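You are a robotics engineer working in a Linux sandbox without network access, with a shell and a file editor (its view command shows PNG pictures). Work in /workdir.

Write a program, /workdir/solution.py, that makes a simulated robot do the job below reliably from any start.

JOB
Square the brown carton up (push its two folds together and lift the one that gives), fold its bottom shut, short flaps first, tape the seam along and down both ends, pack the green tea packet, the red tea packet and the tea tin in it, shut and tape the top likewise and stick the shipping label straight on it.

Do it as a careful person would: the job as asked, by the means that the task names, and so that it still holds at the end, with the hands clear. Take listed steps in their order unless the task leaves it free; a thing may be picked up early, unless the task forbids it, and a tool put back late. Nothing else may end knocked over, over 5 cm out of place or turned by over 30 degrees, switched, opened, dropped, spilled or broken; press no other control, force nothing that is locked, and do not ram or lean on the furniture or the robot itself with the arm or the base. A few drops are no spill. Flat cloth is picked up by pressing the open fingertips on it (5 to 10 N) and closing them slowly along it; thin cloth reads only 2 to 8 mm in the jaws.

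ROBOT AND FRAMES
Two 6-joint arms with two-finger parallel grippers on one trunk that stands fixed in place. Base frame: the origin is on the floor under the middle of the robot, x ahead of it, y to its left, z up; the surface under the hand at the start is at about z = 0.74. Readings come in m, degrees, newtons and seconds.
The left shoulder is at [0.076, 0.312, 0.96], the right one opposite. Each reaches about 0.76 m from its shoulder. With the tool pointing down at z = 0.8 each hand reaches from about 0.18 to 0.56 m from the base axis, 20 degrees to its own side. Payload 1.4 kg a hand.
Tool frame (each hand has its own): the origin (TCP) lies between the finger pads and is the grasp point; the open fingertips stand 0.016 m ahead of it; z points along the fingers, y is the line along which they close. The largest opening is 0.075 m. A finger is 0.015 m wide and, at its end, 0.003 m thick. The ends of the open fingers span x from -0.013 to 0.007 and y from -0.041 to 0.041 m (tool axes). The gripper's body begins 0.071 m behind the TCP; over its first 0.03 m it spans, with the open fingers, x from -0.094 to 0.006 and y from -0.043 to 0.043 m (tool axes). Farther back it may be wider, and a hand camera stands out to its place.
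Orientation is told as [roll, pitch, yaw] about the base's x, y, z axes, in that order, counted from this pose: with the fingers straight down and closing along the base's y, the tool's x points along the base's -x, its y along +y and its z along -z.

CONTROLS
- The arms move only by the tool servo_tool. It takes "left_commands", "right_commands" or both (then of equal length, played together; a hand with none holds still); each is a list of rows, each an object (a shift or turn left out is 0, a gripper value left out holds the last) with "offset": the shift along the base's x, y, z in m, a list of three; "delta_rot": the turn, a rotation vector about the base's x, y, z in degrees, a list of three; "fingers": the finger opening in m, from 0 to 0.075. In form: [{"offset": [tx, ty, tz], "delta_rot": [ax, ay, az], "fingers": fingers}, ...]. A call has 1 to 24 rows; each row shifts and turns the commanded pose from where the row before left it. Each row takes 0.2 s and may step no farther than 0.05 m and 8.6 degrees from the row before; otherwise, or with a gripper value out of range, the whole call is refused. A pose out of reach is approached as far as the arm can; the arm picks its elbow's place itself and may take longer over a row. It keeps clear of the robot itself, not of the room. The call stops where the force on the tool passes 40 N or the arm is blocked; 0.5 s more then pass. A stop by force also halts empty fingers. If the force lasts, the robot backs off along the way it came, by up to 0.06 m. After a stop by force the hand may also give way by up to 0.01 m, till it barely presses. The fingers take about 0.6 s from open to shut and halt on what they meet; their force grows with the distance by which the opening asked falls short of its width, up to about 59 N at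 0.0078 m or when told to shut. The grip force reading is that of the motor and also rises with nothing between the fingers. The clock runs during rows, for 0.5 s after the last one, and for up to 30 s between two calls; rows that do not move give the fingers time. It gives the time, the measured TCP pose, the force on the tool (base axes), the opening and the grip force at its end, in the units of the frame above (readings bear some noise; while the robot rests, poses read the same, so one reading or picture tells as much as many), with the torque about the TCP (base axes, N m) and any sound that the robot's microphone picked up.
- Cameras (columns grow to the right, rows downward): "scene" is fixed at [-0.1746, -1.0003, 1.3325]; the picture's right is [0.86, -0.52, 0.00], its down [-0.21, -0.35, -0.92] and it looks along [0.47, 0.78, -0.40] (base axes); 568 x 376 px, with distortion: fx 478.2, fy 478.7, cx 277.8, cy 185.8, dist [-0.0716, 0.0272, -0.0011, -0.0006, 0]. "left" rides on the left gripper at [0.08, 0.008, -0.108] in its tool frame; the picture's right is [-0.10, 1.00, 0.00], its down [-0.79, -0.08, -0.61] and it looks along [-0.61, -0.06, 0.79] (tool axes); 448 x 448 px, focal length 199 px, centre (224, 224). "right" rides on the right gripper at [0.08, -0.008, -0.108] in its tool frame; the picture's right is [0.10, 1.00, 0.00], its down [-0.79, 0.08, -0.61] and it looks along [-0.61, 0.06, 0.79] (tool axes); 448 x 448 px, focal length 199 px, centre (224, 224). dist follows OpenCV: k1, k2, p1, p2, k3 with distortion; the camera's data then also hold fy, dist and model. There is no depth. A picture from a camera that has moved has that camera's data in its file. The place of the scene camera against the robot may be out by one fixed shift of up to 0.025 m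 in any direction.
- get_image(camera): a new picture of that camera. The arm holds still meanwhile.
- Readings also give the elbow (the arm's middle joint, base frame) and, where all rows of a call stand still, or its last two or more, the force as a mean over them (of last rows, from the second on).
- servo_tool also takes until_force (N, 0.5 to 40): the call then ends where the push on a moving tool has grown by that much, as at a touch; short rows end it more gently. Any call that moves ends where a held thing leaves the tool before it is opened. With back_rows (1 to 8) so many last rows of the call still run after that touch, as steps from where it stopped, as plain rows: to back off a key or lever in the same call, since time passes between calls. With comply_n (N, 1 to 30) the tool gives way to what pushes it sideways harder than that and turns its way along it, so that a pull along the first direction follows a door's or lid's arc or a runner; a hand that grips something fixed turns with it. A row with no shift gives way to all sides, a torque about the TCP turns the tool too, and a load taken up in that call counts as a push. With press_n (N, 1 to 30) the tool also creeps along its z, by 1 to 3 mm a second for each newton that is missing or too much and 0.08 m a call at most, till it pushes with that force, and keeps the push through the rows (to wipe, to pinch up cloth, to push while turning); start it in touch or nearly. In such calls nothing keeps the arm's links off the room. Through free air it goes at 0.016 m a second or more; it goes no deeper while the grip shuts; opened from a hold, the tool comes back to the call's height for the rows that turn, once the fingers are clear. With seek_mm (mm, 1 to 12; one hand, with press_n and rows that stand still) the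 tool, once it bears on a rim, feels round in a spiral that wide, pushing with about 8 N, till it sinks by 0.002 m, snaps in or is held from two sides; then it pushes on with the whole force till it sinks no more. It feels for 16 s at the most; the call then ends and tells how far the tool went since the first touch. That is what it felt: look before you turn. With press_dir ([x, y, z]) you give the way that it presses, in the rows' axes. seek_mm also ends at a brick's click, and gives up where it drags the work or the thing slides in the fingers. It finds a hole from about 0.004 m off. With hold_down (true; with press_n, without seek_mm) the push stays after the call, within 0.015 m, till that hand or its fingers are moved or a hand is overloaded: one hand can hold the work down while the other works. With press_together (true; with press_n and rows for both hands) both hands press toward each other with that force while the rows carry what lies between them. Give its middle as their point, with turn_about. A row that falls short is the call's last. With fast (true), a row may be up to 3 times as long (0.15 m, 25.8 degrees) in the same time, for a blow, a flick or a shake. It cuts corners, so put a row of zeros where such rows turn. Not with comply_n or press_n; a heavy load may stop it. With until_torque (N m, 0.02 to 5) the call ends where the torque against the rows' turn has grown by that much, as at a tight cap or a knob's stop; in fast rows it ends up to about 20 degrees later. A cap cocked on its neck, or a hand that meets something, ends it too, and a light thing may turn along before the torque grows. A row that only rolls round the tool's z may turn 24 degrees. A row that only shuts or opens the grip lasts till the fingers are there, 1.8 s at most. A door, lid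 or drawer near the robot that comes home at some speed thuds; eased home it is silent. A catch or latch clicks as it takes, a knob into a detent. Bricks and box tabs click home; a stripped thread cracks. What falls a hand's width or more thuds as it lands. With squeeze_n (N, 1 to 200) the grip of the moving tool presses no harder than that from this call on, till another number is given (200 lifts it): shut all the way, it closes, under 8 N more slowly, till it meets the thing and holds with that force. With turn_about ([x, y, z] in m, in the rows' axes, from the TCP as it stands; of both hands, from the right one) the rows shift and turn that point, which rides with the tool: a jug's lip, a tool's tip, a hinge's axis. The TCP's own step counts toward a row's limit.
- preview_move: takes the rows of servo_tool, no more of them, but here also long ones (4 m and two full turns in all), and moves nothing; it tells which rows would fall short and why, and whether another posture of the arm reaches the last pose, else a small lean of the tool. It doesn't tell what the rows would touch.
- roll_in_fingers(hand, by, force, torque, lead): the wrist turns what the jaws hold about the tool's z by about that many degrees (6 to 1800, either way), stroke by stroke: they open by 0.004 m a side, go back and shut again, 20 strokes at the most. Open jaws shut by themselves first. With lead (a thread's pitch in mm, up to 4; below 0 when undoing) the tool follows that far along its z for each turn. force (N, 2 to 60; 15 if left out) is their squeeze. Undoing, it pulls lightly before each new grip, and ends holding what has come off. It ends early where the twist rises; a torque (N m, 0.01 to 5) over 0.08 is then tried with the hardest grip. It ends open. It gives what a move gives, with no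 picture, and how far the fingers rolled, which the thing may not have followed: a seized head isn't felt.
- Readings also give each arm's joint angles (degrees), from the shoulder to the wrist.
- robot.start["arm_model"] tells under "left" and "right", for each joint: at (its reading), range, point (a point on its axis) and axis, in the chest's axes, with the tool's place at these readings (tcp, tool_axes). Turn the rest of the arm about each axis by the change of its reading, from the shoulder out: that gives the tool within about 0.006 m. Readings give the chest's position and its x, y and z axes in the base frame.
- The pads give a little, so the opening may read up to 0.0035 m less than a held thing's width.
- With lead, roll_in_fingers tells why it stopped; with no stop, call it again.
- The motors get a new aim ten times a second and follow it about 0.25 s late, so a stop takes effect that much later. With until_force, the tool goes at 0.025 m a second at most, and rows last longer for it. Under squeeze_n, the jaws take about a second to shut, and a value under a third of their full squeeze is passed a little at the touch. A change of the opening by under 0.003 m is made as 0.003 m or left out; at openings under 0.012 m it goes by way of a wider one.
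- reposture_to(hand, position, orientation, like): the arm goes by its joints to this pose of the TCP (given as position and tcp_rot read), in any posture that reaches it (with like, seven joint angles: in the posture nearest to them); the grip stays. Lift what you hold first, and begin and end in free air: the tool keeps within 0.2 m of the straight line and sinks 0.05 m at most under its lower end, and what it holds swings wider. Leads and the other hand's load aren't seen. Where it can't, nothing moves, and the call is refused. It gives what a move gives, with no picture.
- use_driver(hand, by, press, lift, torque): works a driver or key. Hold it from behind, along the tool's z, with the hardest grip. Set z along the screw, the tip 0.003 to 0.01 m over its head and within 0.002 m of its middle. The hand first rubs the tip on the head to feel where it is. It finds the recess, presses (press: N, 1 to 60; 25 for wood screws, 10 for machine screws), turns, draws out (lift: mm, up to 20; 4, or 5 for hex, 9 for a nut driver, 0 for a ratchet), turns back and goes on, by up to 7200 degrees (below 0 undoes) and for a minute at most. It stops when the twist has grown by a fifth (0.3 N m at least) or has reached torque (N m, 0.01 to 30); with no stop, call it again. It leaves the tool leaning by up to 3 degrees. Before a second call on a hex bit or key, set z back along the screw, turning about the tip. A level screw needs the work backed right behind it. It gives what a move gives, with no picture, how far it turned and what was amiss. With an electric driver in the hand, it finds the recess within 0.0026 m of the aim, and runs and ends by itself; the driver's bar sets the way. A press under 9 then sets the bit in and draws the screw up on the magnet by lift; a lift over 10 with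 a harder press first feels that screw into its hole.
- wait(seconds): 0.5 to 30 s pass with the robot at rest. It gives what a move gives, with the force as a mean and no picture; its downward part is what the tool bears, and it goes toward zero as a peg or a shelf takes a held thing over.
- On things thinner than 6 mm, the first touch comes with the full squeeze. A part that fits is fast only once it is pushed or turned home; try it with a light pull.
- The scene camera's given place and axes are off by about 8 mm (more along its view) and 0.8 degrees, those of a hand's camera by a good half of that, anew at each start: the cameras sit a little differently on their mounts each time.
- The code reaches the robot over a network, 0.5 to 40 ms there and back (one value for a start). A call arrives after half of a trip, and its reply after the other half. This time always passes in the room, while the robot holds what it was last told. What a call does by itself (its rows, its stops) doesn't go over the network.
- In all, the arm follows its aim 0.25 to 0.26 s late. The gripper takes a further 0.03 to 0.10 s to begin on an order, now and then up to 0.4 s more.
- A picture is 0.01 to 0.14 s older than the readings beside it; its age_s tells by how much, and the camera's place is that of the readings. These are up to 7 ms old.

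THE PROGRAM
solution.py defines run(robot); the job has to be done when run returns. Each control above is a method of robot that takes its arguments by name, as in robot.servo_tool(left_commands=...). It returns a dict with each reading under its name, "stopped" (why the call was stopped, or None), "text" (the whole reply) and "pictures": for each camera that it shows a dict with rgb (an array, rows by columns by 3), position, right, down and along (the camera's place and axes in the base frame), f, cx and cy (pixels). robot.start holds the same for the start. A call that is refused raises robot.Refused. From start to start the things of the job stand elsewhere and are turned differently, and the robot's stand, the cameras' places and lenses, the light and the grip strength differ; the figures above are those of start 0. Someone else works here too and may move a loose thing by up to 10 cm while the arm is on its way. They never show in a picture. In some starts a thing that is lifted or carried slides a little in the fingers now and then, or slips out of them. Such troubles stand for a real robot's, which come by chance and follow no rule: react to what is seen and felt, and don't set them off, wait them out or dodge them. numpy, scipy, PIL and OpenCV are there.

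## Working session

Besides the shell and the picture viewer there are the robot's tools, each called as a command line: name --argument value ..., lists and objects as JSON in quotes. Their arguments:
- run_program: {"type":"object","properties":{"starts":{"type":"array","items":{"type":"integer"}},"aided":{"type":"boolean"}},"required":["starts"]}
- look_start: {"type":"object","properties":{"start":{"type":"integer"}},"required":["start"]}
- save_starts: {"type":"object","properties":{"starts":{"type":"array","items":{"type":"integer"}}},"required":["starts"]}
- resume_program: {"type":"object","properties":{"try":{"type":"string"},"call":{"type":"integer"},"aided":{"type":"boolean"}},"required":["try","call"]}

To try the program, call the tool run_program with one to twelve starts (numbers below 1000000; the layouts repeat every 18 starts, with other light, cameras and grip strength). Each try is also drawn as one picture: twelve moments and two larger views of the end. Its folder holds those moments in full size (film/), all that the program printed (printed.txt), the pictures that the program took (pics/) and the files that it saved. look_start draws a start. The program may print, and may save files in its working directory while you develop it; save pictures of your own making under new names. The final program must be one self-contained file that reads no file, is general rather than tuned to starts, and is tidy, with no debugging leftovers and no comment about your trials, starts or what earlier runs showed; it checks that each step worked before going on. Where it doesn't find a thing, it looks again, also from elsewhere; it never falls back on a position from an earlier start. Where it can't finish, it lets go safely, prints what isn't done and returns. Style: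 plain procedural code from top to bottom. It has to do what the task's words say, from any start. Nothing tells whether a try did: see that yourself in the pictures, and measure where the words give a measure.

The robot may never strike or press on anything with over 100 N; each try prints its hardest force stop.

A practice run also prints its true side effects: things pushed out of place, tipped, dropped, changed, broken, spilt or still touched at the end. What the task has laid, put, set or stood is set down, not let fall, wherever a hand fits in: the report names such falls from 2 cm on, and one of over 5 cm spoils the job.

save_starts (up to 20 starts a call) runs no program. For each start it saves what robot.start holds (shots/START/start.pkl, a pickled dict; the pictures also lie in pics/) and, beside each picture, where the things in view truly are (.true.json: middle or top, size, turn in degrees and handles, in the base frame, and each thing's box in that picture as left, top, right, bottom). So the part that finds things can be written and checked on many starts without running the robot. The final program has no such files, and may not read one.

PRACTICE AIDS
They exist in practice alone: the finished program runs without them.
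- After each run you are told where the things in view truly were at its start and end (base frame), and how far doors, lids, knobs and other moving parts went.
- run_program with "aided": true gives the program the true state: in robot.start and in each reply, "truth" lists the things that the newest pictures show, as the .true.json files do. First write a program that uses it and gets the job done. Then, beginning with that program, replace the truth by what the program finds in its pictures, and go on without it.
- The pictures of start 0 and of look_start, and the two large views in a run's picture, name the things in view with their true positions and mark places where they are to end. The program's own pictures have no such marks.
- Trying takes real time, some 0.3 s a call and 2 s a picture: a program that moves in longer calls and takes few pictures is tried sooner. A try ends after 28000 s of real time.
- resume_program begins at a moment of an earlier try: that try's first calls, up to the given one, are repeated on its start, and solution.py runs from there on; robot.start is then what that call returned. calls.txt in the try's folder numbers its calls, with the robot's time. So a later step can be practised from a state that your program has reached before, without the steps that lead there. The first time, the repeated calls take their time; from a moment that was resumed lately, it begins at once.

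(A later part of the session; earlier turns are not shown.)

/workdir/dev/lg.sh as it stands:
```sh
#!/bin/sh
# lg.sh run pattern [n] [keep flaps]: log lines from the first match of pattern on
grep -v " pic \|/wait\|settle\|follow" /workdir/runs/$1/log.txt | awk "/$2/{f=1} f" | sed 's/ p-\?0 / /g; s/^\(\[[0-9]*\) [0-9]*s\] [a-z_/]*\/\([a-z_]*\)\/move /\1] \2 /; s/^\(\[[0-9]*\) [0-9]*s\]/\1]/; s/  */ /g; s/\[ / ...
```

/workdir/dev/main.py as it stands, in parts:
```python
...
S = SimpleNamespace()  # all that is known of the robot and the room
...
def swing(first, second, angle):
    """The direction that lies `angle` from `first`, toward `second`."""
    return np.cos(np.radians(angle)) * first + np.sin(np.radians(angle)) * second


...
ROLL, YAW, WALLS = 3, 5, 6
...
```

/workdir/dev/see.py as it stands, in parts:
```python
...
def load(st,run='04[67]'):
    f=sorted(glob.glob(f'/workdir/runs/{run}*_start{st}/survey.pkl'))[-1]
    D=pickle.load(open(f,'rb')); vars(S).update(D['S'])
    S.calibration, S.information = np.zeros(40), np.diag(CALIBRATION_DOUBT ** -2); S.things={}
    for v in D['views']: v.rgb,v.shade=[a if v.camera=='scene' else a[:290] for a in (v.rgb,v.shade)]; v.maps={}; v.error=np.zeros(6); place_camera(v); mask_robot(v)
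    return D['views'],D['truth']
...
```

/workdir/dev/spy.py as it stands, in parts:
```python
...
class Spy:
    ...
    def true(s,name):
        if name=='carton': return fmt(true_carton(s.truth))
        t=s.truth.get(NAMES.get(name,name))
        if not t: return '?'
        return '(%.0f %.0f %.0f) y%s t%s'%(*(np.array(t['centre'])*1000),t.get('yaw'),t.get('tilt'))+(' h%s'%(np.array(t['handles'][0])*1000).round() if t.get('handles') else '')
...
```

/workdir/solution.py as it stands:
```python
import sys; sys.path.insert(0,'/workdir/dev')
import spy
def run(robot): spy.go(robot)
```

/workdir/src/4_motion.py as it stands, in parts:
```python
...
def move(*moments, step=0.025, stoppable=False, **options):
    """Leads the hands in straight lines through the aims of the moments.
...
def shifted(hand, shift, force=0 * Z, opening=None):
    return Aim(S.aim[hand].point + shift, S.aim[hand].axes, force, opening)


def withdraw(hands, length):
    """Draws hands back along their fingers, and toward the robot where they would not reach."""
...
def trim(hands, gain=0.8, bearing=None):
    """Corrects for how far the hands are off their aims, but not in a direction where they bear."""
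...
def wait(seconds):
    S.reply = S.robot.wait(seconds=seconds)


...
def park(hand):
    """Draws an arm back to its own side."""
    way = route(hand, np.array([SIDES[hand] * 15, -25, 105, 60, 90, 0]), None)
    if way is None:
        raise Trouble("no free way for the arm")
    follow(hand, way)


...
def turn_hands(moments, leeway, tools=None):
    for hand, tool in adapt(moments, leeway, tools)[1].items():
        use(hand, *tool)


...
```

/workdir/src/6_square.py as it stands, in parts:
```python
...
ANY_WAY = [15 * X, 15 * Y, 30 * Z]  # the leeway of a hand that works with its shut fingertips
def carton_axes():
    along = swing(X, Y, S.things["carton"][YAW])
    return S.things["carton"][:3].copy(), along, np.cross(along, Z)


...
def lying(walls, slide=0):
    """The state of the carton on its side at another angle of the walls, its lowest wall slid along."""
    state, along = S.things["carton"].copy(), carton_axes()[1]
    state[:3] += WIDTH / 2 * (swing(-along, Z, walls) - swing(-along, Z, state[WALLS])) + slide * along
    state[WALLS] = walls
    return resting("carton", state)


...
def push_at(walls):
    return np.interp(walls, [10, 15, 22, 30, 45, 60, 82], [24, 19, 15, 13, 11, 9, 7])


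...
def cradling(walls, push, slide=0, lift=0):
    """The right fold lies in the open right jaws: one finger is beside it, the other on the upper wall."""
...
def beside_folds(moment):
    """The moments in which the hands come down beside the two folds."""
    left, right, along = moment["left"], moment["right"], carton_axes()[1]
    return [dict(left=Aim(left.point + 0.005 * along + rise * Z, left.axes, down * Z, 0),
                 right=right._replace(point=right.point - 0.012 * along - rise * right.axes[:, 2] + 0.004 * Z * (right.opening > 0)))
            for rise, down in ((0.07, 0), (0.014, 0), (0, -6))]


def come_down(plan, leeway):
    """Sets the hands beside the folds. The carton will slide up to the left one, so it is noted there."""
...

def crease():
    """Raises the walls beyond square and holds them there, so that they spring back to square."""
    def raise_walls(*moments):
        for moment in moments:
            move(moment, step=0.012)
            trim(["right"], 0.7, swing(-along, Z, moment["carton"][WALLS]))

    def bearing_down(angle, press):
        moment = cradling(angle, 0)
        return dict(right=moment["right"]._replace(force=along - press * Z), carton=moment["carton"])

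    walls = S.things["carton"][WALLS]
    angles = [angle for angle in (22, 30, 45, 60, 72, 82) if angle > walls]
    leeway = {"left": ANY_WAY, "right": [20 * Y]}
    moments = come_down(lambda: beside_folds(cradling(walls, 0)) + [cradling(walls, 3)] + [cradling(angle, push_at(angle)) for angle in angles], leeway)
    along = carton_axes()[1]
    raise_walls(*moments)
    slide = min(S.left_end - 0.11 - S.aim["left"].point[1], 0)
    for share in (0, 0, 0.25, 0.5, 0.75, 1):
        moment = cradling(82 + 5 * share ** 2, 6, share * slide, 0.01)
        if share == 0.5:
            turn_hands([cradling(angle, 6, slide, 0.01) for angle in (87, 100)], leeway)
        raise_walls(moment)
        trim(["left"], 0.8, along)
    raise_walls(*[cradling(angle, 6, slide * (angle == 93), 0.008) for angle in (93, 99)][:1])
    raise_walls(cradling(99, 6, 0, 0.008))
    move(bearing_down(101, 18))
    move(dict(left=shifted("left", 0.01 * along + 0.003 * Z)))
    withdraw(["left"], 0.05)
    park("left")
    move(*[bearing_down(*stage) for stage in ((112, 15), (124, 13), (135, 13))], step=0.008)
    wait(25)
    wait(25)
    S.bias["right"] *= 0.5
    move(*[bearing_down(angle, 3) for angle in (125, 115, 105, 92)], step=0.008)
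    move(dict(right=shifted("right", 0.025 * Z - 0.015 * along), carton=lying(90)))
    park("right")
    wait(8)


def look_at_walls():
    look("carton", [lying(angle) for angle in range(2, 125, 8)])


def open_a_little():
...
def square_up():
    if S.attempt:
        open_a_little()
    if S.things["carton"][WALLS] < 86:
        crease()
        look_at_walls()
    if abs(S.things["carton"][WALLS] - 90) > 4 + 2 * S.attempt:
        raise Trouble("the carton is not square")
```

```bash
cd /workdir && python - <<'E'
import re
p='src/6_square.py'; s=open(p).read()
a=s.index('def crease():'); b=s.index('def look_at_walls():')
new='''def crease():
    """Raises the walls beyond square and holds them there, so that they spring back to square."""
    def raise_walls(moments, lifted=False):
        for moment in moments:
            move(moment, step=0.012)
            trim(["right"], 0.7, swing(-along, Z, moment["carton"][WALLS]))
            if lifted:
                trim(["left"], 0.8, along)

    def bearing_down(angle, press):
        moment = cradling(angle, 0)
        return dict(right=moment["right"]._replace(force=along - press * Z), carton=moment["carton"])

    walls = S.things["carton"][WALLS]
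    angles = [angle for angle in (22, 30, 45, 60, 72, 82) if angle > walls]
    leeway = {"left": ANY_WAY, "right": [20 * Y]}
    rising = come_down(lambda: beside_folds(cradling(walls, 0)) + [cradling(walls, 3)] + [cradling(angle, push_at(angle)) for angle in angles], leeway)
    along = carton_axes()[1]
    raise_walls(rising)

    # The left hand has to lean out of the wall's way, so the carton slides off the tea's board first.
    slide = min(S.left_end - 0.11 - S.aim["left"].point[1], 0)
    sliding = [cradling(82, 6, share * slide, 0.012) for share in (0, 0, 0.3, 0.6)]
    beyond = [cradling(angle, 6, share * slide, 0.012) for angle, share in ((84, 0.8), (87, 1), (93, 1), (99, 1))]
    raise_walls(sliding, True)
    turn_hands(beyond, leeway)
    raise_walls(beyond, True)

    move(bearing_down(101, 18))
    move(dict(left=shifted("left", 0.01 * along + 0.003 * Z)))
    withdraw(["left"], 0.05)
    park("left")
    move(*[bearing_down(*stage) for stage in ((112, 15), (124, 13), (135, 13))], step=0.008)
    wait(50)
    S.bias["right"] *= 0.5
    move(*[bearing_down(angle, 3) for angle in (125, 115, 105, 92)], step=0.008)
    move(dict(right=shifted("right", 0.025 * Z - 0.015 * along), carton=lying(90)))
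    park("right")
    wait(8)


'''
s=s[:a]+new+s[b:]
s=s.replace('''    if S.attempt:
        open_a_little()
    if S.things''','''    if S.attempt:
        wait(10)
        open_a_little()
    if S.things''')
open(p,'w').write(s)
p='src/4_motion.py'; s=open(p).read()
s=s.replace('''    S.reply = S.robot.wait(seconds=seconds)
''','''    parts = int(np.ceil(seconds / 30))
    for _ in range(parts):
        S.reply = S.robot.wait(seconds=seconds / parts)
''')
open(p,'w').write(s)
E
cat dev/dry.py /tmp/d2.py dev/all.sh
```

```text
"""dry run: dry.py first last layouts..."""
import sys,time,copy,traceback; sys.path.insert(0,'/workdir/dev')
from fake import *
L=pickle.load(open('/workdir/dev/layouts_old.pkl','rb'))
OUT=[]; VERB=[0]
def setup(st):
    vars(S).clear(); r=Fake(st); begin(r); D=copy.deepcopy(L[st])
    for k in('things','calibration','information'): setattr(S,k,D[k])
    g=S.things['tape gun']; g[:3]+=axes_of(g)@[0.228,-0.036,0]; g[2]=GUN_HEIGHT; lay_out(); S.attempt=0
    for h in SIDES:
        q=np.array([SIDES[h]*15,-25,105,60,90,0.]); r.P[h]=list(arm(h,q,NOMINAL)[1:])
    S.reply=r.rep()
    for h in SIDES: resume_from_reading(h)
    return r
def who(): return '/'.join(f.name for f in traceback.extract_stack() if f.filename.endswith('main.py') and f.name not in('play','move','approach','follow','travel','do','turn_hands'))
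M.look=lambda *a,**k:True
M.loaded=lambda h,j,f:j
_adapt=M.adapt
def adapt2(*a,**k):
    r=_adapt(*a,**k)
    if who().split('/')[-1]!='adapt' and (r[0]>3 or VERB[0]): OUT.append('%s:c%.0f'%(who().split('/')[-1],r[0]))
    return r
M.adapt=adapt2
_play=M.play
def play2(paths,openings,**o):
    for h,p in paths.items():
        p=np.array(p); b=arm_balls(h,p); sp=np.minimum(p-LOWEST,HIGHEST-p).min()
        n=len(hand_balls(0))
        gap=clearance(np.concatenate([b[:,TIP_BALLS:n],b[:,-11:]],1),room(['carton'])).min()
        ob=arm_balls(OTHER[h],np.array(paths.get(OTHER[h],[read_joints(OTHER[h])])))
        g2=ball_gap(b,ob).min()
        if (sp<1 or gap<0.001 or g2<0.001) and not (OUT and OUT[-1].startswith('%s:%s['%(who().split('/')[-1],h[0]))): OUT.append('%s:%s[sp%.0f room%.0f arm%.0f]'%(who().split('/')[-1],h[0],sp,gap*1000,g2*1000))
    return _play(paths,openings,**o)
M.play=play2
def dry(st,fn):
    r=setup(st); OUT.clear(); t=time.time()
    try: fn()
    except Trouble as e: OUT.append('TROUBLE %s @%s'%(e,'/'.join(f'{f.name}:{f.lineno}' for f in traceback.extract_tb(e.__traceback__)[1:])))
    print(st,'spot',(S.spot[:2]*1000).round(),'%.0fs sim %.0fs'%(time.time()-t,r.t),' '.join(OUT),flush=True)
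def explain(moments,tools):
    out=[]
    for k,m in enumerate(moments):
        cs=solids_of('carton',m.get('carton')); balls={}
        for h in SIDES:
            if h in m and h in tools:
                p,f=tools[h]; ax=m[h].axes@f.T; j,sp=solve(h,m[h].point-ax@p,ax)
                op=[mm[h].opening for mm in moments[:k+1] if h in mm and mm[h].opening is not None]
                b=balls[h]=arm_balls(h,j,op[-1] if op else None); n=len(hand_balls(0)); o=[]
                if sp<5: o.append('sp%.0f(j%d)'%(sp,np.argmin(np.minimum(j-LOWEST,HIGHEST-j))))
                names={**{n_:solids_of(n_) for n_ in S.things if n_!='carton' and n_ not in S.carried.values()},'carton':cs,'room':room(list(S.things))}
                for nm,so in names.items():
                    g=clearance(b[TIP_BALLS:n],so); g2=clearance(b[-11:],so).min()-0.01
                    if g.min()<0.004: o.append('%s%.0f(b%d)'%(nm[:6],g.min()*1000,g.argmin()+TIP_BALLS))
                    if g2<0.004: o.append('arm-%s%.0f'%(nm[:6],g2*1000))
                if len(balls)==2 and ball_gap(*balls.values())<0.003: o.append('hands%.0f'%(1000*ball_gap(*balls.values())))
                if o: out.append('%d%s:%s'%(k,h[0],','.join(o)))
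    return ' '.join(out)
def adapt3(moments,*a,**k):
    r=_adapt(moments,*a,**k)
    if r[0]>3 or VERB[0]: OUT.append('%s:c%.0f{%s}'%(who().split('/')[-1],r[0],explain(moments,r[1]) if r[0]>6 else ''))
    return r
M.adapt=adapt3
import sys; sys.path.insert(0,'/workdir/dev')
from dry import *
def f():
    for n,s in STEPS[1:]: s()
for st in map(int,sys.argv[1:]): dry(st,f)
#!/bin/sh
sh /workdir/dev/build.sh; (python $1 0 1 2 3 4 5 6 7 > /tmp/o1 2>&1 &  python $1 8 9 10 11 12 13 14 15 > /tmp/o2 2>&1; wait); cat /tmp/o1 /tmp/o2 | cut -c1-${2:-260}
```

```bash
cd /workdir && sh dev/lg.sh 053_start4 "step 4" 40 1; wc -l dev/job.py dev/lib.py; grep -n "^def " dev/job.py
```

```text
[199] ## === step 4 fold the short bottom flaps
[199] ## adapt 11.3 cpu2
[205] ## look carton True 0.55 (467 -335 865) r180 y87.5 w93.3 [0 0 0 0|0 0 0 0] TRUE (460 -336 866) r180 y87.3 w92.9 [0 0 0 0|0 1 -0 0] cpu1
[206] fold_short_flaps/move l e=[-2 1 -2]/1 F=[-5 5 -1] r e=[-2 -2 1]/1 F=[3 -2 5] (461 -335 866) r180 y87.9 w91.7 [0 0 0 3|0 2 -0 0]
[210] fold_short_flaps/move l e=[26 9 19]/6 F=[2 12 12] r e=[4 -35 14]/9 F=[-1 -10 11] (466 -343 866) r180 y85.8 w82.4 [-6 -6 53 52|-4 9 -0 0]
[211] fold_short_flaps/move l e=[-11 -17 15]/5 F=[2 -6 7] r e=[0 21 -7]/6 F=[0 2 2] (460 -333 864) r179 y89.7 w87.2 [-1 -1 115 134|-2 2 2 -1]
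[212] fold_short_flaps/move l e=[-9 -12 13]/4 F=[-4 -4 8] r e=[-5 13 -7]/4 F=[5 2 2] (459 -331 865) r179 y89.4 w87.2 [-1 -1 116 143|-2 2 4 -1]
[214] fold_short_flaps/move l e=[-6 14 -27]/6 F=[5 -6 1] r e=[0 5 1]/1 F=[-5 2 -3] (460 -325 864) r179 y89.6 w87.4 [-1 -1 69 88|-2 1 2 -1]
[218] ## look carton True 0.49 (466 -326 865) r180 y90.1 w88.9 [0 0 69 80|0 0 0 0] TRUE (460 -325 864) r179 y89.6 w87.4 [-1 -1 69 88|-2 1 2 -1] cpu1
[219] (460 -325 864) r179 y89.6 w87.4 [-1 -1 69 88|-2 1 2 -1]
[219] ## === step 5 fold the long bottom flaps
[219] ## adapt 10.0 cpu3
[225] ## look carton True 0.48 (465 -328 865) r180 y90.2 w88.4 [0 0 69 80|0 0 0 0] TRUE (460 -325 864) r179 y89.6 w87.4 [-1 -1 69 88|-2 1 2 -1] cpu1
[226] fold_long_flaps/move l e=[1 1 -1]/1 F=[-1 -1 2] r e=[7 5 16]/5 F=[2 -2 9] (462 -325 866) r180 y89.6 w87.4 [-1 -1 69 88|-2 1 2 -1]
[230] fold_long_flaps/move l e=[4 -1 5]/2 F=[-6 8 -1] r e=[2 5 8]/2 F=[1 0 19] (462 -325 866) r180 y89.6 w87.6 [1 13 69 88|-0 0 2 -1]
[231] fold_long_flaps/move l e=[-8 -2 1]/2 F=[-10 9 2] r e=[10 3 9]/4 F=[9 0 17] (460 -325 866) r180 y89.4 w87.6 [1 14 69 88|1 -1 2 -1]
[232] fold_long_flaps/move l e=[-20 -5 -1]/4 F=[-16 10 4] r e=[19 0 11]/7 F=[14 3 18] (459 -329 864) r179 y90.6 w88.1 [3 13 70 88|-2 2 0 2]
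[233] fold_long_flaps/move l e=[-26 -11 2]/6 F=[-22 8 8] r e=[31 -8 17]/11 F=[20 2 18] (459 -337 864) r178 y90.0 w88.4 [4 12 70 88|-2 2 -3 7]
[234] fold_long_flaps/move l e=[-31 -14 8]/8 F=[-27 5 12] r e=[42 -15 25]/15 F=[25 4 20] (460 -342 864) r178 y89.0 w88.9 [5 11 70 88|-4 1 -4 10]
[235] ## STOP stopped in row 1 (right hand): the arm was blocked (hand on something outside)
[235] fold_long_flaps/move l e=[-47 -21 25]/10 F=[-1 -5 5] r e=[55 -15 44]/18 F=[4 1 3] (460 -343 864) r179 y88.7 w89.3 [6 9 70 88|-3 1 -2 4]
[235] ## PRINT Could not fold the long bottom flaps: the arm was stopped: stopped in row 1 (right hand): the arm was blocked (hand on something outside)
[235] ## adapt 11.1 cpu3
[241] ## look carton True 0.35 (458 -343 865) r180 y88.3 w87.8 [60 60 69 80|0 0 0 0] TRUE (451 -341 864) r178 y87.8 w87.7 [1 1 69 88|-2 -0 -0 1] cpu1
[241] ## adapt 19.7 cpu3
[247] ## look carton True 0.37 (457 -344 865) r180 y88.2 w88.5 [60 60 69 80|0 0 0 0] TRUE (451 -342 864) r178 y88.4 w87.7 [1 1 69 88|-2 -0 -0 1] cpu1
[248] fold_long_flaps/move l e=[8 6 -9]/2 F=[0 0 2] r e=[6 5 14]/4 F=[2 -3 13] (455 -342 866) r180 y88.3 w87.7 [1 -0 69 88|-2 -0 -0 1]
[252] fold_long_flaps/move l e=[1 2 -4]/1 F=[-6 5 -1] r e=[1 5 6]/2 F=[3 0 22] (458 -342 864) r179 y88.4 w87.7 [2 14 69 88|-3 5 -0 1]
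[253] fold_long_flaps/move l e=[-10 -2 -12]/2 F=[-11 10 1] r e=[11 3 6]/5 F=[8 0 21] (458 -342 864) r178 y88.4 w87.4 [1 14 69 88|-3 5 0 0]
[254] fold_long_flaps/move l e=[-21 -5 -12]/5 F=[-19 10 6] r e=[21 -1 9]/7 F=[12 4 20] (456 -345 864) r179 y89.5 w87.4 [1 15 70 88|-2 4 0 2]
[255] fold_long_flaps/move l e=[-27 -9 -9]/6 F=[-24 12 12] r e=[33 -9 15]/11 F=[19 2 19] (458 -352 864) r179 y89.1 w87.4 [1 15 70 88|-2 4 -0 2]
[256] ## STOP stopped in row 2 (right hand): the arm was blocked (hand on something outside)
[256] fold_long_flaps/move l e=[-41 -25 3]/11 F=[-4 -1 2] r e=[55 -21 32]/19 F=[4 0 4] (460 -364 864) r179 y89.1 w88.2 [3 11 70 88|-3 3 -2 2]
[256] ## PRINT Could not fold the long bottom flaps: the arm was stopped: stopped in row 2 (right hand): the arm was blocked (hand on something outside)
[257] back_off l e=[-6 6 -12]/2 F=[4 -9 0] (458 -364 864) r179 y88.9 w88.0 [2 9 69 88|-2 2 -1 1]
[258] back_off l e=[1 8 51]/1 F=[0 0 -3] (454 -364 864) r178 y88.4 w88.1 [1 6 69 87|-2 -1 -1 1]
[258] ## adapt 20.6 cpu3
[264] ## look carton True 0.40 (458 -366 865) r180 y89.1 w88.7 [48 48 69 80|0 0 0 0] TRUE (451 -364 864) r178 y88.6 w87.5 [1 1 69 87|-2 -1 -1 1] cpu1
[264] ## adapt 51.4 cpu3
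[270] ## look carton True 0.40 (458 -367 865) r180 y88.8 w87.9 [48 48 69 80|0 0 0 0] TRUE (451 -364 864) r178 y88.6 w87.5 [1 1 69 87|-2 -1 -1 1] cpu1
  223 dev/job.py
  180 dev/lib.py
  403 total
2:def flat():
4:def drag(target):
12:def open_up():
50:def crease(pl,RL):
74:def clamp(h,a,phi,beta=55):
77:def tumble(ext,off,target,psi=88,F=5,skew=0.0,ph=(35,80),box=None):
110:def standing():
113:def poke(h,a,gam,fwd=0,roll=0):
116:def fold_short(hold=20,end=140):
132:def fold_long(hold=10):
149:def fetch_gun():
155:def hold_flaps(c,a,s=0.065,F=14):
162:def gun_to(P,psi,al,F=(0,0,0)):
169:def gun_settle(P,psi,al):
173:def shift(target,psi,F=4,phi=45,dz=0.02):
182:def stroke1(c,a,al0=100):
196:def gun_path(P,psi,al,n=6):
202:def shift2(target,psi,beta,F=4,phi=45,dz=0.02):
211:def aim(tilt,head,roll):
214:def hold_flaps2(c,a,s=0.065,F=14):
220:def gun_back():
```

```bash
cd /workdir && grep -l -i "snap" runs/*/printed.txt runs/*/notes.txt 2>/dev/null; grep -h -i "rip\|snap" runs/0[123]*/printed.txt runs/0[123]*/notes.txt 2>/dev/null | cut -c1-200 | tail -12; sed -n 149,223p dev/job.py | cut -c1-200
```

```text
runs/034_start0/notes.txt
runs/035_start0/notes.txt
runs/037_start0/notes.txt
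runs/039_start0/notes.txt
[29]   HEARD rip ['heard']
[30]   HEARD rip ['heard']
[34]   HEARD rip ['heard']
[35]   HEARD rip ['heard']
[36]   HEARD rip ['heard']
[45]   HEARD rip ['heard']
[46]   HEARD rip ['heard']
[47]   HEARD rip, rip ['heard']
[48]   HEARD rip ['heard']
[6]   HEARD rip ['heard']
[7]   HEARD rip ['heard']
[11]   HEARD snap ['heard']
def fetch_gun():
    ux=rv([0,0,11])@X; H=np.array([0.409,-0.537,0.772])+0.045*ux; R=rv([0,0,28])@TG
    move(right=jpath('right',(np.array([0.40,-0.45,1.0]),rot([0,-10,-30]),0.075),(H+[0,0,0.13],R,0.075)))
    move(right=(H,R)); settle(right=(H,R))
    move(right=(None,None,0.0)); move(right=(None,None,0.0))
    move(right=rel('right',[0,0,0.15]),v=0.02); note(gunstate(),G.last['right_finger_gap'])
def hold_flaps(c,a,s=0.065,F=14):
    R=rv([0,0,12])@poke('left',a,45); P=c+s*a+0.054*Z
    move(left=jpath('left',tip(P+0.08*Z,R,0.075))); t=tip(P+0.04*Z,R); move(left=t); settle(left=t)
    E=G.cmd['left'][0]-t[0]
    W=[push('left',P+z*Z,R,-f*Z) for z,f in ((0.02,4),(0.0,8),(0,F))]
    move(left=[(w[0]+E,w[1]) for w in W],v=0.01); hands('held'); boxnote()
GW=4.5
def gun_to(P,psi,al,F=(0,0,0)):
    """command with the gun's weight allowed for"""
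    Rg=gunR(psi,al); P=np.array(P,float); p=P-Rg@ROLLER; R=Rg@TG
    q=ik('right',p,R); J=fk('right',q)[2]; F=np.asarray(F,float); W=GW*Z
    dq=J.T@np.r_[F+W,np.cross(P-p,F)+np.cross(Rg@[0.048,0.015,0],W)]/KQ+G.dq
    return fk('right',q+np.degrees(dq))[:2]
G.dq=np.zeros(6)
def gun_settle(P,psi,al):
    move(right=gun_to(P,psi,al))
    G.dq=G.dq+0.9*np.radians(ik('right',*gun(P,psi,al))-ik('right',*pose('right')))
    move(right=gun_to(P,psi,al)); note('settled',np.degrees(G.dq).round(1),gunstate())
def shift(target,psi,F=4,phi=45,dz=0.02):
    c,a,f=standing(); P=c+dz*Z; a1=rv([0,0,psi])@X; Q=np.array([*target,P[2]])
    def at(P,a,gap,F): return {h:push(h,P+s*(0.108+gap)*a,clamp(h,a,phi),-s*F*a,0.0) for h,s in SIDE.items()}
    T=at(P+0.1*Z,a,0.05,0); move(**{h:jpath(h,T[h]) for h in T})
    T=at(P,a,0.02,0); move(**T); settle(**T); E={h:G.cmd[h][0]-T[h][0] for h in T}
    def go(W,**kw): move(**{h:[(w[h][0]+E[h],)+w[h][1:] for w in W] for h in SIDE},**kw)
    go([at(P,a,0,F)],v=0.008)
    go([at(P+(Q-P)*k+0.004*Z,unit(a+(a1-a)*k),0,F) for k in (0.25,0.5,0.75,1)]+[at(Q,a1,0,F)],v=0.01,w=3)
    go([at(Q,a1,0.025,0)],v=0.008); go([at(Q+0.1*Z,a1,0.06,0)]); boxnote('shifted')
def stroke1(c,a,al0=100):
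    f=np.cross(a,Z); psi=np.degrees(np.arctan2(a[1],a[0]))
    P=c-0.2*a+0.12*Z
    move(right=jpath("right",gun_to(P,psi,60))); move(right=gun_path(P-0.07*Z,psi,80)); gun_settle(c-0.15*a,psi,al0)
    P=c-0.12*a
    for F in (2,5,8,11):
        move(right=gun_to(P,psi,al0,F*a),v=0.006); note(F,gunstate())
        if G.heard: break
    for z,F,al in ((0.02,7,al0),(0.04,5,al0),(0.054,2,al0-5)):
        move(right=gun_to(P+z*Z,psi,al,F*a),v=0.006); note(z,gunstate())
    pic('scene')
    for s,z,F,al in ((-0.118,0.064,0,95),(-0.105,0.064,3,85),(-0.08,0.064,7,75),(-0.05,0.064,7,75),(-0.02,0.064,7,75)):
        move(right=gun_to(c+s*a+z*Z,psi,al,-F*Z),v=0.008); note(s,gunstate())
    boxnote(); pic('scene'); pic('left')
def gun_path(P,psi,al,n=6):
    p0,R0_=G.cmd['right']; p1,R1=gun_to(P,psi,al); o=TG.T@ROLLER
    w=Rot.from_matrix(R1@R0_.T).as_rotvec(degrees=True); W=[]
    for k in np.linspace(0,1,n+1)[1:]:
        R=rv(k*w)@R0_; W.append(((p0+R0_@o)*(1-k)+(p1+R1@o)*k-R@o,R))
    return W
def shift2(target,psi,beta,F=4,phi=45,dz=0.02):
    c,a,f=standing(); P=c+dz*Z; a1=rv([0,0,psi])@X; Q=np.array([*target,P[2]])
    def at(P,a,gap,F): return {h:push(h,P+s*(0.108+gap)*a,clamp(h,a,phi,beta[h]),-s*F*a,0.0) for h,s in SIDE.items()}
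    T=at(P+0.1*Z,a,0.05,0); move(**{h:jpath(h,T[h]) for h in T})
    T=at(P,a,0.02,0); move(**T); settle(**T); E={h:G.cmd[h][0]-T[h][0] for h in T}
    def go(W,**kw): move(**{h:[(w[h][0]+E[h],)+w[h][1:] for w in W] for h in SIDE},**kw)
    go([at(P,a,0,F)],v=0.008)
    go([at(P+(Q-P)*k+0.004*Z,unit(a+(a1-a)*k),0,F) for k in (0.25,0.5,0.75,1)]+[at(Q,a1,0,F)],v=0.01,w=3)
    go([at(Q,a1,0.025,0)],v=0.008); go([at(Q+0.1*Z,a1,0.06,0)]); boxnote('shifted')
def aim(tilt,head,roll):
    z=np.sin(np.radians(tilt))*(rv([0,0,head])@X)-np.cos(np.radians(tilt))*Z
    return frame(z,x=-Z)@rv([0,0,roll])
def hold_flaps2(c,a,s=0.065,F=14):
    R=poke('left',a,45); P=c+s*a+0.054*Z
    move(left=jpath('left',tip(P+0.08*Z,R,0.075))); t=tip(P+0.04*Z,R); move(left=t); settle(left=t)
    E=G.cmd['left'][0]-t[0]
    W=[push('left',P+z*Z,R,-f*Z) for z,f in ((0.02,4),(0.0,8),(0,F))]
    move(left=[(w[0]+E,w[1]) for w in W],v=0.01); hands('held'); boxnote()
def gun_back():
    ux=rv([0,0,11])@X; H=np.array([0.409,-0.537,0.772])+0.045*ux; R=rv([0,0,22])@TG
    move(right=jpath('right',(H+[0,0,0.25],R)),v=0.03,w=6); move(right=(H+[0,0,0.04],R)); note(gunstate())
    move(right=(H+[0,0,0.005],R),v=0.006); note(gunstate()); move(right=(None,None,0.06)); move(right=rel('right',[0,0,0.12])); pic('scene'); note(gunstate(),G.truth.get('red tape gun',{}).get('yaw'))
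```

```bash
cd /workdir && for r in 037 039; do echo == $r; cat runs/${r}_start0/solution.py | cut -c1-220; cut -c1-150 runs/${r}_start0/notes.txt | head -40; done; cat dev/fake.py | head -50
```

```text
== 037
import sys; sys.path.insert(0,'/workdir/dev')
from job import *
def run(robot):
    init(robot)
    c,a,f=standing(); psi=np.degrees(np.arctan2(a[1],a[0]))
    G.dq=np.radians([0.3,-0.2,0.6,-2.9,-1.8,0.7])
    c0=c; c=c-0.017*f
    def st(tag):
        d=rollerpos()-c0; note(tag,'s %.3f f %.3f z %.3f'%(d@a,d@f,d[2]),gunstate().split('] ',1)[1]); boxnote()
    E=np.zeros(3); ea=0
    for s,z,al,F in ((0.108,0.064,26,3),(0.117,0.06,20,0),(0.118,0.045,18,0),(0.117,0.035,18,0),(0.116,0.025,18,0),(0.114,0.015,18,0),(0.112,0.005,18,0),(0.11,-0.005,18,0)):
        P=c+s*a+z*Z
        move(right=gun_to(P+E,psi,al,-F*Z),v=0.006); st(s)
        if z<0.05: E+=0.6*(P-rollerpos())
    pic('scene')
    move(left=jpath('left',look('left',c0+0.108*a+0.02*Z,unit(-a+0.6*f-0.3*Z),x=-Z+0.0*f,dist=0.3))) if 0 else None
    for al in (28,36,44,52,60):
        move(right=gun_to(P+E,psi,al),v=0.008,w=4); st(al)
    for s in (0.14,0.17,0.2,0.23):
        move(right=gun_to(c+s*a+0.02*Z,psi,55),v=0.008,w=4); st('away')
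    move(right=gun_path(c+0.1*a+0.13*Z,psi,55),v=0.02)
    move(right=gun_path(c-0.1*a+0.13*Z,psi,75),v=0.02)
    R=poke('left',a,45); move(left=jpath('left',tip(c0+0.17*a+0.07*Z,R))); pic('left'); pic('scene')
[0] resumed (np.float64(0.002508679276123062), '/workdir/runs/033_start0/rec.jsonl')
[2]   HEARD rip ['heard']
[2] 0.108 s 0.107 f -0.020 z 0.066 al=26.8 lean=-1.5 F=[-0.4 -4.7 -1. ] T=[0.332, 0.02, 1.044],92
[2]  box [ 0.422 -0.159  0.866] yaw 23 up  bbf=90 fbf=90 ftf=1 rbf=90 th 88.2
[3] 0.117 s 0.118 f -0.019 z 0.062 al=21.5 lean=-1.8 F=[ 0.8 -2.3 -3.6] T=[0.325, 0.041, 1.03],92
[3]  box [ 0.422 -0.159  0.866] yaw 23 up  bbf=90 fbf=90 ftf=1 rbf=90 th 88.2
[4] 0.118 s 0.125 f -0.017 z 0.042 al=20.9 lean=-1.9 F=[ 0.  -0.4 -3.6] T=[0.324, 0.048, 1.009],93
[4]  box [ 0.423 -0.161  0.866] yaw 23 up  bbf=90 fbf=90 ftf=1 rbf=90 th 88.2
[5] 0.117 s 0.120 f -0.018 z 0.034 al=21.1 lean=-2.1 F=[-1.6  1.  -1.6] T=[0.323, 0.044, 1.001],93
[5]  box [ 0.424 -0.164  0.866] yaw 23 up  bbf=90 fbf=90 ftf=1 rbf=90 th 88.2
[6] 0.116 s 0.117 f -0.018 z 0.025 al=21.2 lean=-2.3 F=[-1.5 -1.3 -2.1] T=[0.324, 0.041, 0.993],93
[6]  box [ 0.424 -0.167  0.866] yaw 24 up  bbf=90 fbf=90 ftf=1 rbf=90 th 88.2
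[7] 0.114 s 0.114 f -0.018 z 0.016 al=21.1 lean=-2.4 F=[-1.3  0.2 -1.7] T=[0.326, 0.039, 0.983],93
[7]  box [ 0.425 -0.169  0.866] yaw 24 up  bbf=90 fbf=90 ftf=1 rbf=90 th 88.2
[8] 0.112 s 0.112 f -0.019 z 0.006 al=21.0 lean=-2.3 F=[-0.4  0.5 -3. ] T=[0.326, 0.036, 0.974],93
[8]  box [ 0.426 -0.172  0.866] yaw 24 up  bbf=90 fbf=90 ftf=1 rbf=90 th 88.2
[9] 0.11 s 0.109 f -0.018 z -0.005 al=21.1 lean=-2.6 F=[-2.5  0.5 -1.4] T=[0.328, 0.034, 0.963],93
[9]  box [ 0.427 -0.174  0.866] yaw 24 up  bbf=90 fbf=90 ftf=1 rbf=90 th 88.2
[11] 28 s 0.108 f -0.011 z -0.001 al=29.9 lean=-3.1 F=[ 0.6  4.  -5.3] T=[0.338, 0.018, 0.981],94
[11]  box [ 0.428 -0.175  0.866] yaw 25 up  bbf=90 fbf=90 ftf=1 rbf=90 th 88.2
[12] 36 s 0.110 f -0.008 z 0.001 al=37.7 lean=-3.3 F=[ 1.2  5.1 -4.6] T=[0.345, 0.003, 0.995],94
[12]  box [ 0.428 -0.176  0.866] yaw 24 up  bbf=90 fbf=90 ftf=1 rbf=90 th 88.2
[13] 44 s 0.110 f -0.005 z 0.002 al=45.5 lean=-3.4 F=[ 0.1  4.3 -3.5] T=[0.352, -0.014, 1.004],94
[13]  box [ 0.428 -0.176  0.866] yaw 25 up  bbf=90 fbf=90 ftf=1 rbf=90 th 88.2
[14] 52 s 0.110 f -0.003 z 0.002 al=53.4 lean=-3.4 F=[ 0.7  1.2 -4.6] T=[0.36, -0.032, 1.011],94
[14]  box [ 0.429 -0.178  0.866] yaw 25 up  bbf=90 fbf=90 ftf=1 rbf=90 th 88.2
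[15] 60 s 0.110 f 0.000 z 0.005 al=61.5 lean=-3.6 F=[ 2.4  4.9 -2.8] T=[0.369, -0.051, 1.017],94
[15]  box [ 0.431 -0.183  0.866] yaw 25 up  bbf=90 fbf=90 ftf=1 rbf=90 th 88.2
[16] away s 0.151 f -0.006 z 0.024 al=57.2 lean=-2.7 F=[-0.2 -4.  -6.7] T=[0.347, -0.006, 1.034],93
[16]  box [ 0.431 -0.183  0.866] yaw 25 up  bbf=90 fbf=90 ftf=1 rbf=90 th 88.2
[17]   HEARD snap ['heard']
[17] away s 0.181 f -0.006 z 0.024 al=57.3 lean=-2.7 F=[-0.6 -4.5 -5.6] T=[0.336, 0.021, 1.034],93
[17]  box [ 0.431 -0.183  0.866] yaw 25 up  bbf=90 fbf=90 ftf=1 rbf=90 th 88.2
[18] away s 0.211 f -0.007 z 0.025 al=57.2 lean=-2.8 F=[ 0.7 -3.5 -6.2] T=[0.324, 0.049, 1.035],93
[18]  box [ 0.431 -0.183  0.866] yaw 25 up  bbf=90 fbf=90 ftf=1 rbf=90 th 88.2
[19] away s 0.242 f -0.007 z 0.025 al=57.5 lean=-2.7 F=[ 0.7 -4.6 -6.8] T=[0.312, 0.077, 1.035],93
[19]  box? 'back wall'
== 039
import sys; sys.path.insert(0,'/workdir/dev')
from job import *
def run(robot):
    init(robot)
    c,a,f=standing(); psi=np.degrees(np.arctan2(a[1],a[0]))
    G.dq=np.radians([0.3,-0.4,1.1,-3.6,-0.6,0.9])
    c0=c; c=c-0.012*f
    def st(tag):
        d=rollerpos()-c0; note(tag,'s %.3f f %.3f z %.3f'%(d@a,d@f,d[2]),gunstate().split('] ',1)[1]); boxnote()
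    for s,z,al,F,Fa in ((0.106,0.064,37,3,0),(0.116,0.06,35,0,0),(0.118,0.048,35,0,2),(0.118,0.04,35,0,5),(0.118,0.025,35,0,5),(0.118,0.01,35,0,5),(0.118,-0.005,35,0,5)):
        P=c+s*a+z*Z
        move(right=gun_to(P,psi,al,-F*Z-Fa*a),v=0.006); st(s)
    pic('left')
    for al in (43,51,59,67):
        move(right=gun_to(P,psi,al,-4*a),v=0.008,w=4); st(al)
    for s in (0.14,0.17,0.2,0.23):
        move(right=gun_to(c+s*a+0.02*Z,psi,55),v=0.008,w=4); st('away')
    pic('left')
[0] resumed (np.float64(0.0004828427124746481), '/workdir/runs/038_start0/rec.jsonl')
[2] 0.106 s 0.108 f -0.008 z 0.066 al=37.8 lean=-1.7 F=[ 0.5 -3.1  1.1] T=[0.3, -0.038, 1.061],92
[2]  box [ 0.42  -0.168  0.866] yaw 39 up  bbf=90 fbf=90 ftf=4 lbf=90 rbf=90 th 88.4
[3] 0.116 s 0.123 f -0.007 z 0.059 al=37.0 lean=-2.1 F=[ 0.9 -1.3 -3.2] T=[0.29, -0.024, 1.052],92
[3]  box [ 0.42  -0.168  0.866] yaw 39 up  bbf=90 fbf=90 ftf=4 lbf=90 rbf=90 th 88.4
[4] 0.118 s 0.124 f -0.008 z 0.048 al=37.0 lean=-1.8 F=[-0.2  0.2 -3.4] T=[0.287, -0.021, 1.04],92
[4]  box [ 0.42  -0.168  0.866] yaw 39 up  bbf=90 fbf=90 ftf=4 lbf=90 rbf=90 th 88.4
[5] 0.118 s 0.122 f -0.009 z 0.041 al=36.5 lean=-1.7 F=[-2.6  2.9 -0.9] T=[0.287, -0.021, 1.033],92
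[5]  box [ 0.42  -0.168  0.866] yaw 39 up  bbf=90 fbf=90 ftf=4 lbf=90 rbf=90 th 88.4
[6]   HEARD rip ['heard']
[6] 0.118 s 0.122 f -0.010 z 0.026 al=36.4 lean=-1.5 F=[-2.8  0.8 -1.7] T=[0.287, -0.022, 1.018],92
[6]  box [ 0.42  -0.168  0.866] yaw 39 up  bbf=90 fbf=90 ftf=4 lbf=90 rbf=90 th 88.4
[7]   HEARD rip ['heard']
[7] 0.118 s 0.122 f -0.009 z 0.011 al=36.6 lean=-1.9 F=[-3.   3.1 -1.2] T=[0.287, -0.022, 1.003],92
[7]  box [ 0.42  -0.168  0.866] yaw 39 up  bbf=90 fbf=90 ftf=4 lbf=90 rbf=90 th 88.4
[8] 0.118 s 0.122 f -0.010 z -0.003 al=36.5 lean=-1.9 F=[-1.9  2.2 -1. ] T=[0.287, -0.023, 0.989],93
[8]  box [ 0.42  -0.168  0.866] yaw 39 up  bbf=90 fbf=90 ftf=4 lbf=90 rbf=90 th 88.4
[10] 43 s 0.117 f -0.006 z -0.000 al=43.5 lean=-2.9 F=[-2.3  3.1 -5.6] T=[0.301, -0.039, 1.0],93
[10]  box [ 0.424 -0.17   0.866] yaw 41 up  bbf=90 btf=-2 fbf=90 lbf=90 rbf=90 th 88.4
[11]   HEARD snap ['heard']
[11] 51 s 0.119 f -0.002 z 0.002 al=51.4 lean=-3.1 F=[-4.3  3.4 -5.2] T=[0.312, -0.052, 1.008],93
[11]  box [ 0.424 -0.17   0.866] yaw 41 up  bbf=90 btf=-2 fbf=90 lbf=90 rbf=90 th 88.4
[12] 59 s 0.120 f 0.008 z 0.008 al=59.6 lean=-4.7 F=[-5.   4.  -4.4] T=[0.328, -0.065, 1.019],95
[12]  box [ 0.427 -0.171  0.866] yaw 42 up  bbf=90 btf=-2 fbf=90 lbf=90 rbf=90 th 88.4
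[13] 67 s 0.121 f 0.017 z 0.016 al=67.8 lean=-6.4 F=[-5.1  3.4 -1.1] T=[0.343, -0.077, 1.027],96
[13]  box [ 0.427 -0.171  0.866] yaw 42 up  bbf=90 btf=-2 fbf=90 lbf=90 rbf=90 th 88.4
[14] away s 0.153 f 0.001 z 0.022 al=57.6 lean=-2.9 F=[ 0.4 -0.7 -4.1] T=[0.304, -0.039, 1.032],93
[14]  box [ 0.427 -0.171  0.866] yaw 42 up  bbf=90 btf=-2 fbf=90 lbf=90 rbf=90 th 88.4
[15] away s 0.183 f -0.001 z 0.020 al=57.6 lean=-2.7 F=[-0.1 -4.  -6.1] T=[0.284, -0.017, 1.03],92
[15]  box [ 0.427 -0.171  0.866] yaw 42 up  bbf=90 btf=-2 fbf=90 lbf=90 rbf=90 th 88.4
[16] away s 0.213 f -0.001 z 0.021 al=57.8 lean=-2.7 F=[ 1.  -4.4 -6.7] T=[0.266, 0.005, 1.03],92
[16]  box [ 0.427 -0.171  0.866] yaw 42 up  bbf=90 btf=-2 fbf=90 lbf=90 rbf=90 th 88.4
[17] away s 0.245 f -0.001 z 0.021 al=58.0 lean=-2.6 F=[ 1.1 -3.3 -5.5] T=[0.246, 0.03, 1.03],92
[17]  box [ 0.427 -0.171  0.866] yaw 42 up  bbf=90 btf=-2 fbf=90 lbf=90 rbf=90 th 88.4
"""ideal robot for dry runs"""
import sys,pickle,numpy as np; sys.path.insert(0,'/workdir/dev')
import main as M
from main import *
np.set_printoptions(precision=3,suppress=True,linewidth=200)
class Fake:
    class Refused(Exception): pass
    def __init__(s,st):
        s.start=pickle.load(open(f'/workdir/shots/{st}/start.pkl','rb')); s.t=0; s.n=0; s.g={h:0.075 for h in SIDES}; s.P={}
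        for h in SIDES: s.P[h]=[np.array(s.start[h+'_position']),Rotation.from_euler('xyz',s.start[h+'_tcp_rot'],degrees=True).as_matrix()*[-1,1,-1]]
    def rep(s):
        s.n+=1; r=dict(t=s.t,stopped=None,text='',heard='rip snap')
        for h,(p,R) in s.P.items():
            r.update({h+'_position':p.tolist(),h+'_tcp_rot':Rotation.from_matrix(R*[-1,1,-1]).as_euler('xyz',degrees=True).tolist(),h+'_contact_force':[0,0,0],h+'_finger_gap':s.g[h]})
        return r
    def servo_tool(s,**k):
        for h in s.P:
            rows=k.get(h+'_commands',[]); assert len(rows)<=24
            for row in rows:
                assert np.linalg.norm(row['offset'])<=0.05 and np.linalg.norm(row['delta_rot'])<=8.6,row
                s.P[h]=[s.P[h][0]+row['offset'],turn(row['delta_rot'])@s.P[h][1]]; s.g[h]=row.get('fingers',s.g[h])
        s.t+=0.5+0.2*max(len(k.get(h+'_commands',[])) for h in s.P); return s.rep()
    def wait(s,seconds): s.t+=seconds; return s.rep()
    def get_image(s,camera):
        p=dict(s.start['pictures'][camera])
        if camera!='scene':
            t,R=s.P[camera]; a,b=S.mount[camera]; p['position']=t+R@a; p['right'],p['down'],p['along']=(R@b).T
        return dict(pictures={camera:p})
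```

View /workdir/start0/pics/000_scene.png

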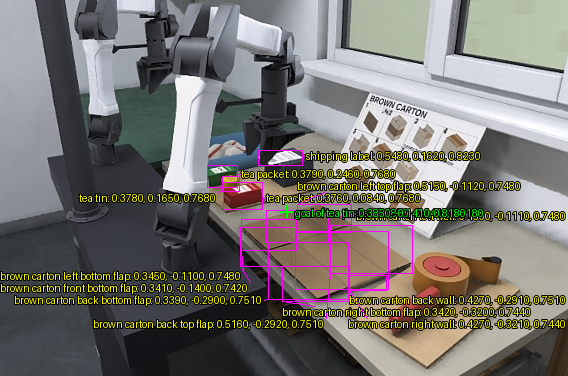

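```bash
cd /workdir && grep -l -i "label" runs/04[0-7]*/solution.py; for r in $(grep -l -i "label" runs/04[0-7]*/solution.py | tail -2); do echo == $r; cut -c1-200 $r; cut -c1-170 $(dirname $r)/notes.txt | head -24; done; python -c "
import json;d=json.load(open('shots/0/pics/000_scene.true.json'));print([ (t if 'label' in t['name'] or 'feeder' in t['name'] else t['name']) for t in (d if isinstance(d,list) else d['things'])])"
```

```text
runs/041_start0/solution.py
runs/042_start0/solution.py
runs/043_start0/solution.py
runs/044_start0/solution.py
== runs/043_start0/solution.py
import sys; sys.path.insert(0,'/workdir/dev')
from job import *
def run(robot):
    init(robot)
    c,a,f=standing(); psi=np.degrees(np.arctan2(a[1],a[0])); c=c+0.0535*Z
    def lab(tag):
        t=G.truth.get('shipping label',{}); d=np.array(t.get('centre',c))-c; e=tippos('left')-c
        note(tag,'tip %.3f %.3f %.3f'%(e@a,e@f,e[2]),force('left'),'label %.3f %.3f %.3f'%(d@a,d@f,d[2]),t.get('yaw'),t.get('tilt'),t.get('foot_top_z'))
    R=aim(64,psi-180,90); P=lambda s,z:c+s*a+0.034*f+z*Z
    move(left=rel('left',[0,0,0.1]))
    move(left=jpath('left',tip(P(0.025,0.11),R)),v=0.02); t=tip(P(0.025,0.085),R); move(left=t); settle(left=t); pic('left'); lab('over')
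    E=G.cmd['left'][0]-t[0]
    for s,z in ((0.025,0.065),(0.028,0.05),(0.035,0.035),(0.04,0.02),(0.043,0.008)):
        move(left=tip(P(s,z)+E,R),v=0.005); lab('down')
    pic('left'); pic('scene')
    move(left=tip(P(0.043,0.014)+E,R,0.012)); move(left=(None,None,0.012)); lab('open'); pic('left')
    move(left=tip(P(0.075,0.018)+E,R),v=0.004); lab('out'); pic('left')
    move(left=tip(P(0.10,0.07)+E,R),v=0.01); lab('up'); pic('left'); pic('scene'); boxnote()
[0] resumed (np.float64(0.000907106781186578), '/workdir/runs/042_start0/rec.jsonl')
[6] over tip 0.025 0.034 0.087 [-0.4  1.9  0.8] label -0.003 0.038 0.052 -138.0 40 [0.937, 1.007]
[7] down tip 0.022 0.032 0.070 [0.2 1.2 2. ] label -0.004 0.036 0.034 -138.0 41 [0.919, 0.99]
[8] down tip 0.027 0.034 0.053 [-0.4 -0.7  1.1] label -0.004 0.037 0.026 -138.0 30 [0.919, 0.973]
[9] down tip 0.034 0.032 0.038 [0.2 1.  2.6] label -0.001 0.036 0.018 -138.0 20 [0.919, 0.958]
[10] down tip 0.038 0.032 0.022 [-0.3 -0.8  2.5] label 0.001 0.036 0.010 -138.0 5 [0.919, 0.942]
[11] down tip 0.038 0.033 0.016 [-1.5  0.6  3.6] label 0.001 0.037 0.008 -138.0 0 [0.919, 0.937]
[15] open tip 0.039 0.034 0.018 [ 1.3 -3.2 -2.6] label 0.004 0.038 0.006 -138.0 0 [0.919, 0.933]
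[17] out tip 0.073 0.031 0.017 [ 2.5 -3.8 -1.3] label 0.038 0.042 0.005 -131.0 0 [0.919, 0.932]
[19] up tip 0.095 0.032 0.077 [ 3.  -2.4 -0.1] label 0.074 0.050 0.034 -113.0 60 [0.919, 0.99]
[21]  box [ 0.379 -0.101  0.866] yaw 67 up  bbf=90 fbf=90 lbf=90 th 88.4
== runs/044_start0/solution.py
import sys; sys.path.insert(0,'/workdir/dev')
from job import *
def run(robot):
    init(robot)
    c,a,f=standing(); psi=np.degrees(np.arctan2(a[1],a[0])); c=c+0.0535*Z
    def lab(tag):
        t=G.truth.get('shipping label',{}); d=np.array(t.get('centre',c))-c; e=tippos('left')-c; e2=tippos('right')-c
        note(tag,'tip %.3f %.3f %.3f'%(e@a,e@f,e[2]),force('left'),'r %.3f %.3f %.3f'%(e2@a,e2@f,e2[2]),force('right'),'label %.3f %.3f %.3f'%(d@a,d@f,d[2]),t.get('yaw'),t.get('tilt'),t.get('foot_top_
    P=lambda s,z,y=0.036:c+s*a+y*f+z*Z
    R=aim(30,55,0)
    move(right=rel('right',[0,0,0.08],0.0))
    move(right=jpath('right',tip(P(-0.04,0.08),R))); t=tip(P(-0.025,0.025),R); move(right=t); settle(right=t); E=G.cmd['right'][0]-t[0]
    def press(s,F,y=0.036,z=0): w=push('right',P(s,z,y),R,-F*Z); return (w[0]+E,w[1])
    move(right=press(-0.025,8),v=0.006); lab('press'); pic('left')
    move(right=press(0.0,8),v=0.006); lab('press'); pic('left')
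    move(left=rel('left',[0,0,0.004],0.012)); move(left=(None,None,0.012)); lab('open')
    for k in range(4): move(left=rel('left',0.012*a+0.002*Z),v=0.004); lab('out')
    pic('left')
    move(left=rel('left',0.05*a+0.06*Z),v=0.01); lab('up'); pic('left')
    move(right=press(0.045,6),v=0.006); lab('wipe'); pic('left')
    move(right=press(0.045,0,z=0.05),v=0.01); lab('off'); pic('left'); boxnote()
[0] resumed (np.float64(9.999999999998899e-05), '/workdir/runs/043_start0/rec.jsonl')
[7] press tip 0.038 0.033 0.015 [ 2.4 -0.4  0.5] r -0.023 0.033 0.001 [ 0.7 -0.7 14.5] label 0.001 0.037 0.006 -138.0 0 [0.919, 0.936]
[9] press tip 0.038 0.033 0.016 [-1.1  3.4  2.4] r -0.019 0.036 0.002 [ 2.1 -6.3 14.4] label 0.000 0.038 0.006 -138.0 0 [0.919, 0.936]
[12] open tip 0.038 0.033 0.016 [ 0.5 -1.1 -1.7] r -0.019 0.037 0.002 [ 1.6 -4.5 11.9] label 0.003 0.040 0.003 -138.0 0 [0.919, 0.93]
[13] out tip 0.051 0.032 0.017 [ 2.2 -3.8 -2.1] r -0.019 0.037 0.002 [ 1.1 -4.9 10.7] label 0.003 0.040 0.001 -138.0 0 [0.919, 0.925]
[14] out tip 0.064 0.032 0.015 [ 2.7 -3.1 -2.1] r -0.019 0.038 0.002 [ 0.8 -4.2 10.8] label 0.003 0.040 -0.001 -138.0 0 [0.919, 0.921]
[15] out tip 0.076 0.032 0.017 [ 2.6 -3.3 -1.1] r -0.019 0.038 0.002 [ 2.  -3.9 11.4] label 0.003 0.040 -0.001 -138.0 0 [0.919, 0.921]
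[16] out tip 0.088 0.030 0.019 [ 2.5 -4.1 -1.1] r -0.019 0.038 0.002 [ 1.8 -4.1 11.6] label 0.003 0.040 -0.001 -138.0 0 [0.919, 0.921]
[18] up tip 0.135 0.030 0.086 [ 2.6 -2.   0.7] r -0.019 0.038 0.002 [ 1.7 -3.7 11.2] label 0.003 0.040 -0.001 -138.0 0 [0.919, 0.921]
[20] wipe tip 0.136 0.030 0.084 [ 1.4 -2.3  0.5] r 0.032 0.045 0.004 [ 5.  -1.7  8.4] label 0.055 0.048 -0.001 -136.0 0 [0.919, 0.921]
[22] off tip 0.136 0.030 0.084 [ 2.3 -2.1  0.3] r 0.040 0.042 0.049 [-0.2  0.  -1.7] label 0.055 0.045 -0.001 -136.0 0 [0.919, 0.921]
[23]  box [ 0.402 -0.121  0.866] yaw 44 up  bbf=90 btf=1 fbf=90 lbf=90 rbf=90 th 88.4
['brown carton', 'tea packet', 'brown carton inside', 'tea packet', 'tea tin', {'name': 'shipping label', 'centre': [0.548, 0.162, 0.823], 'size': [0.076, 0.114, 0.0], 'yaw': -91.0, 'tilt': 0, 'foot_top_z': [0.822, 0.824], 'box': [258, 150, 302, 165]}, 'brown carton left bottom flap', 'brown carton front bottom flap', 'brown carton left wall', 'brown carton back bottom flap', 'brown carton left top flap', 'brown carton back wall', 'brown carton right bottom flap', 'brown carton front top flap', 'brown carton right wall', 'brown carton back top flap']
```

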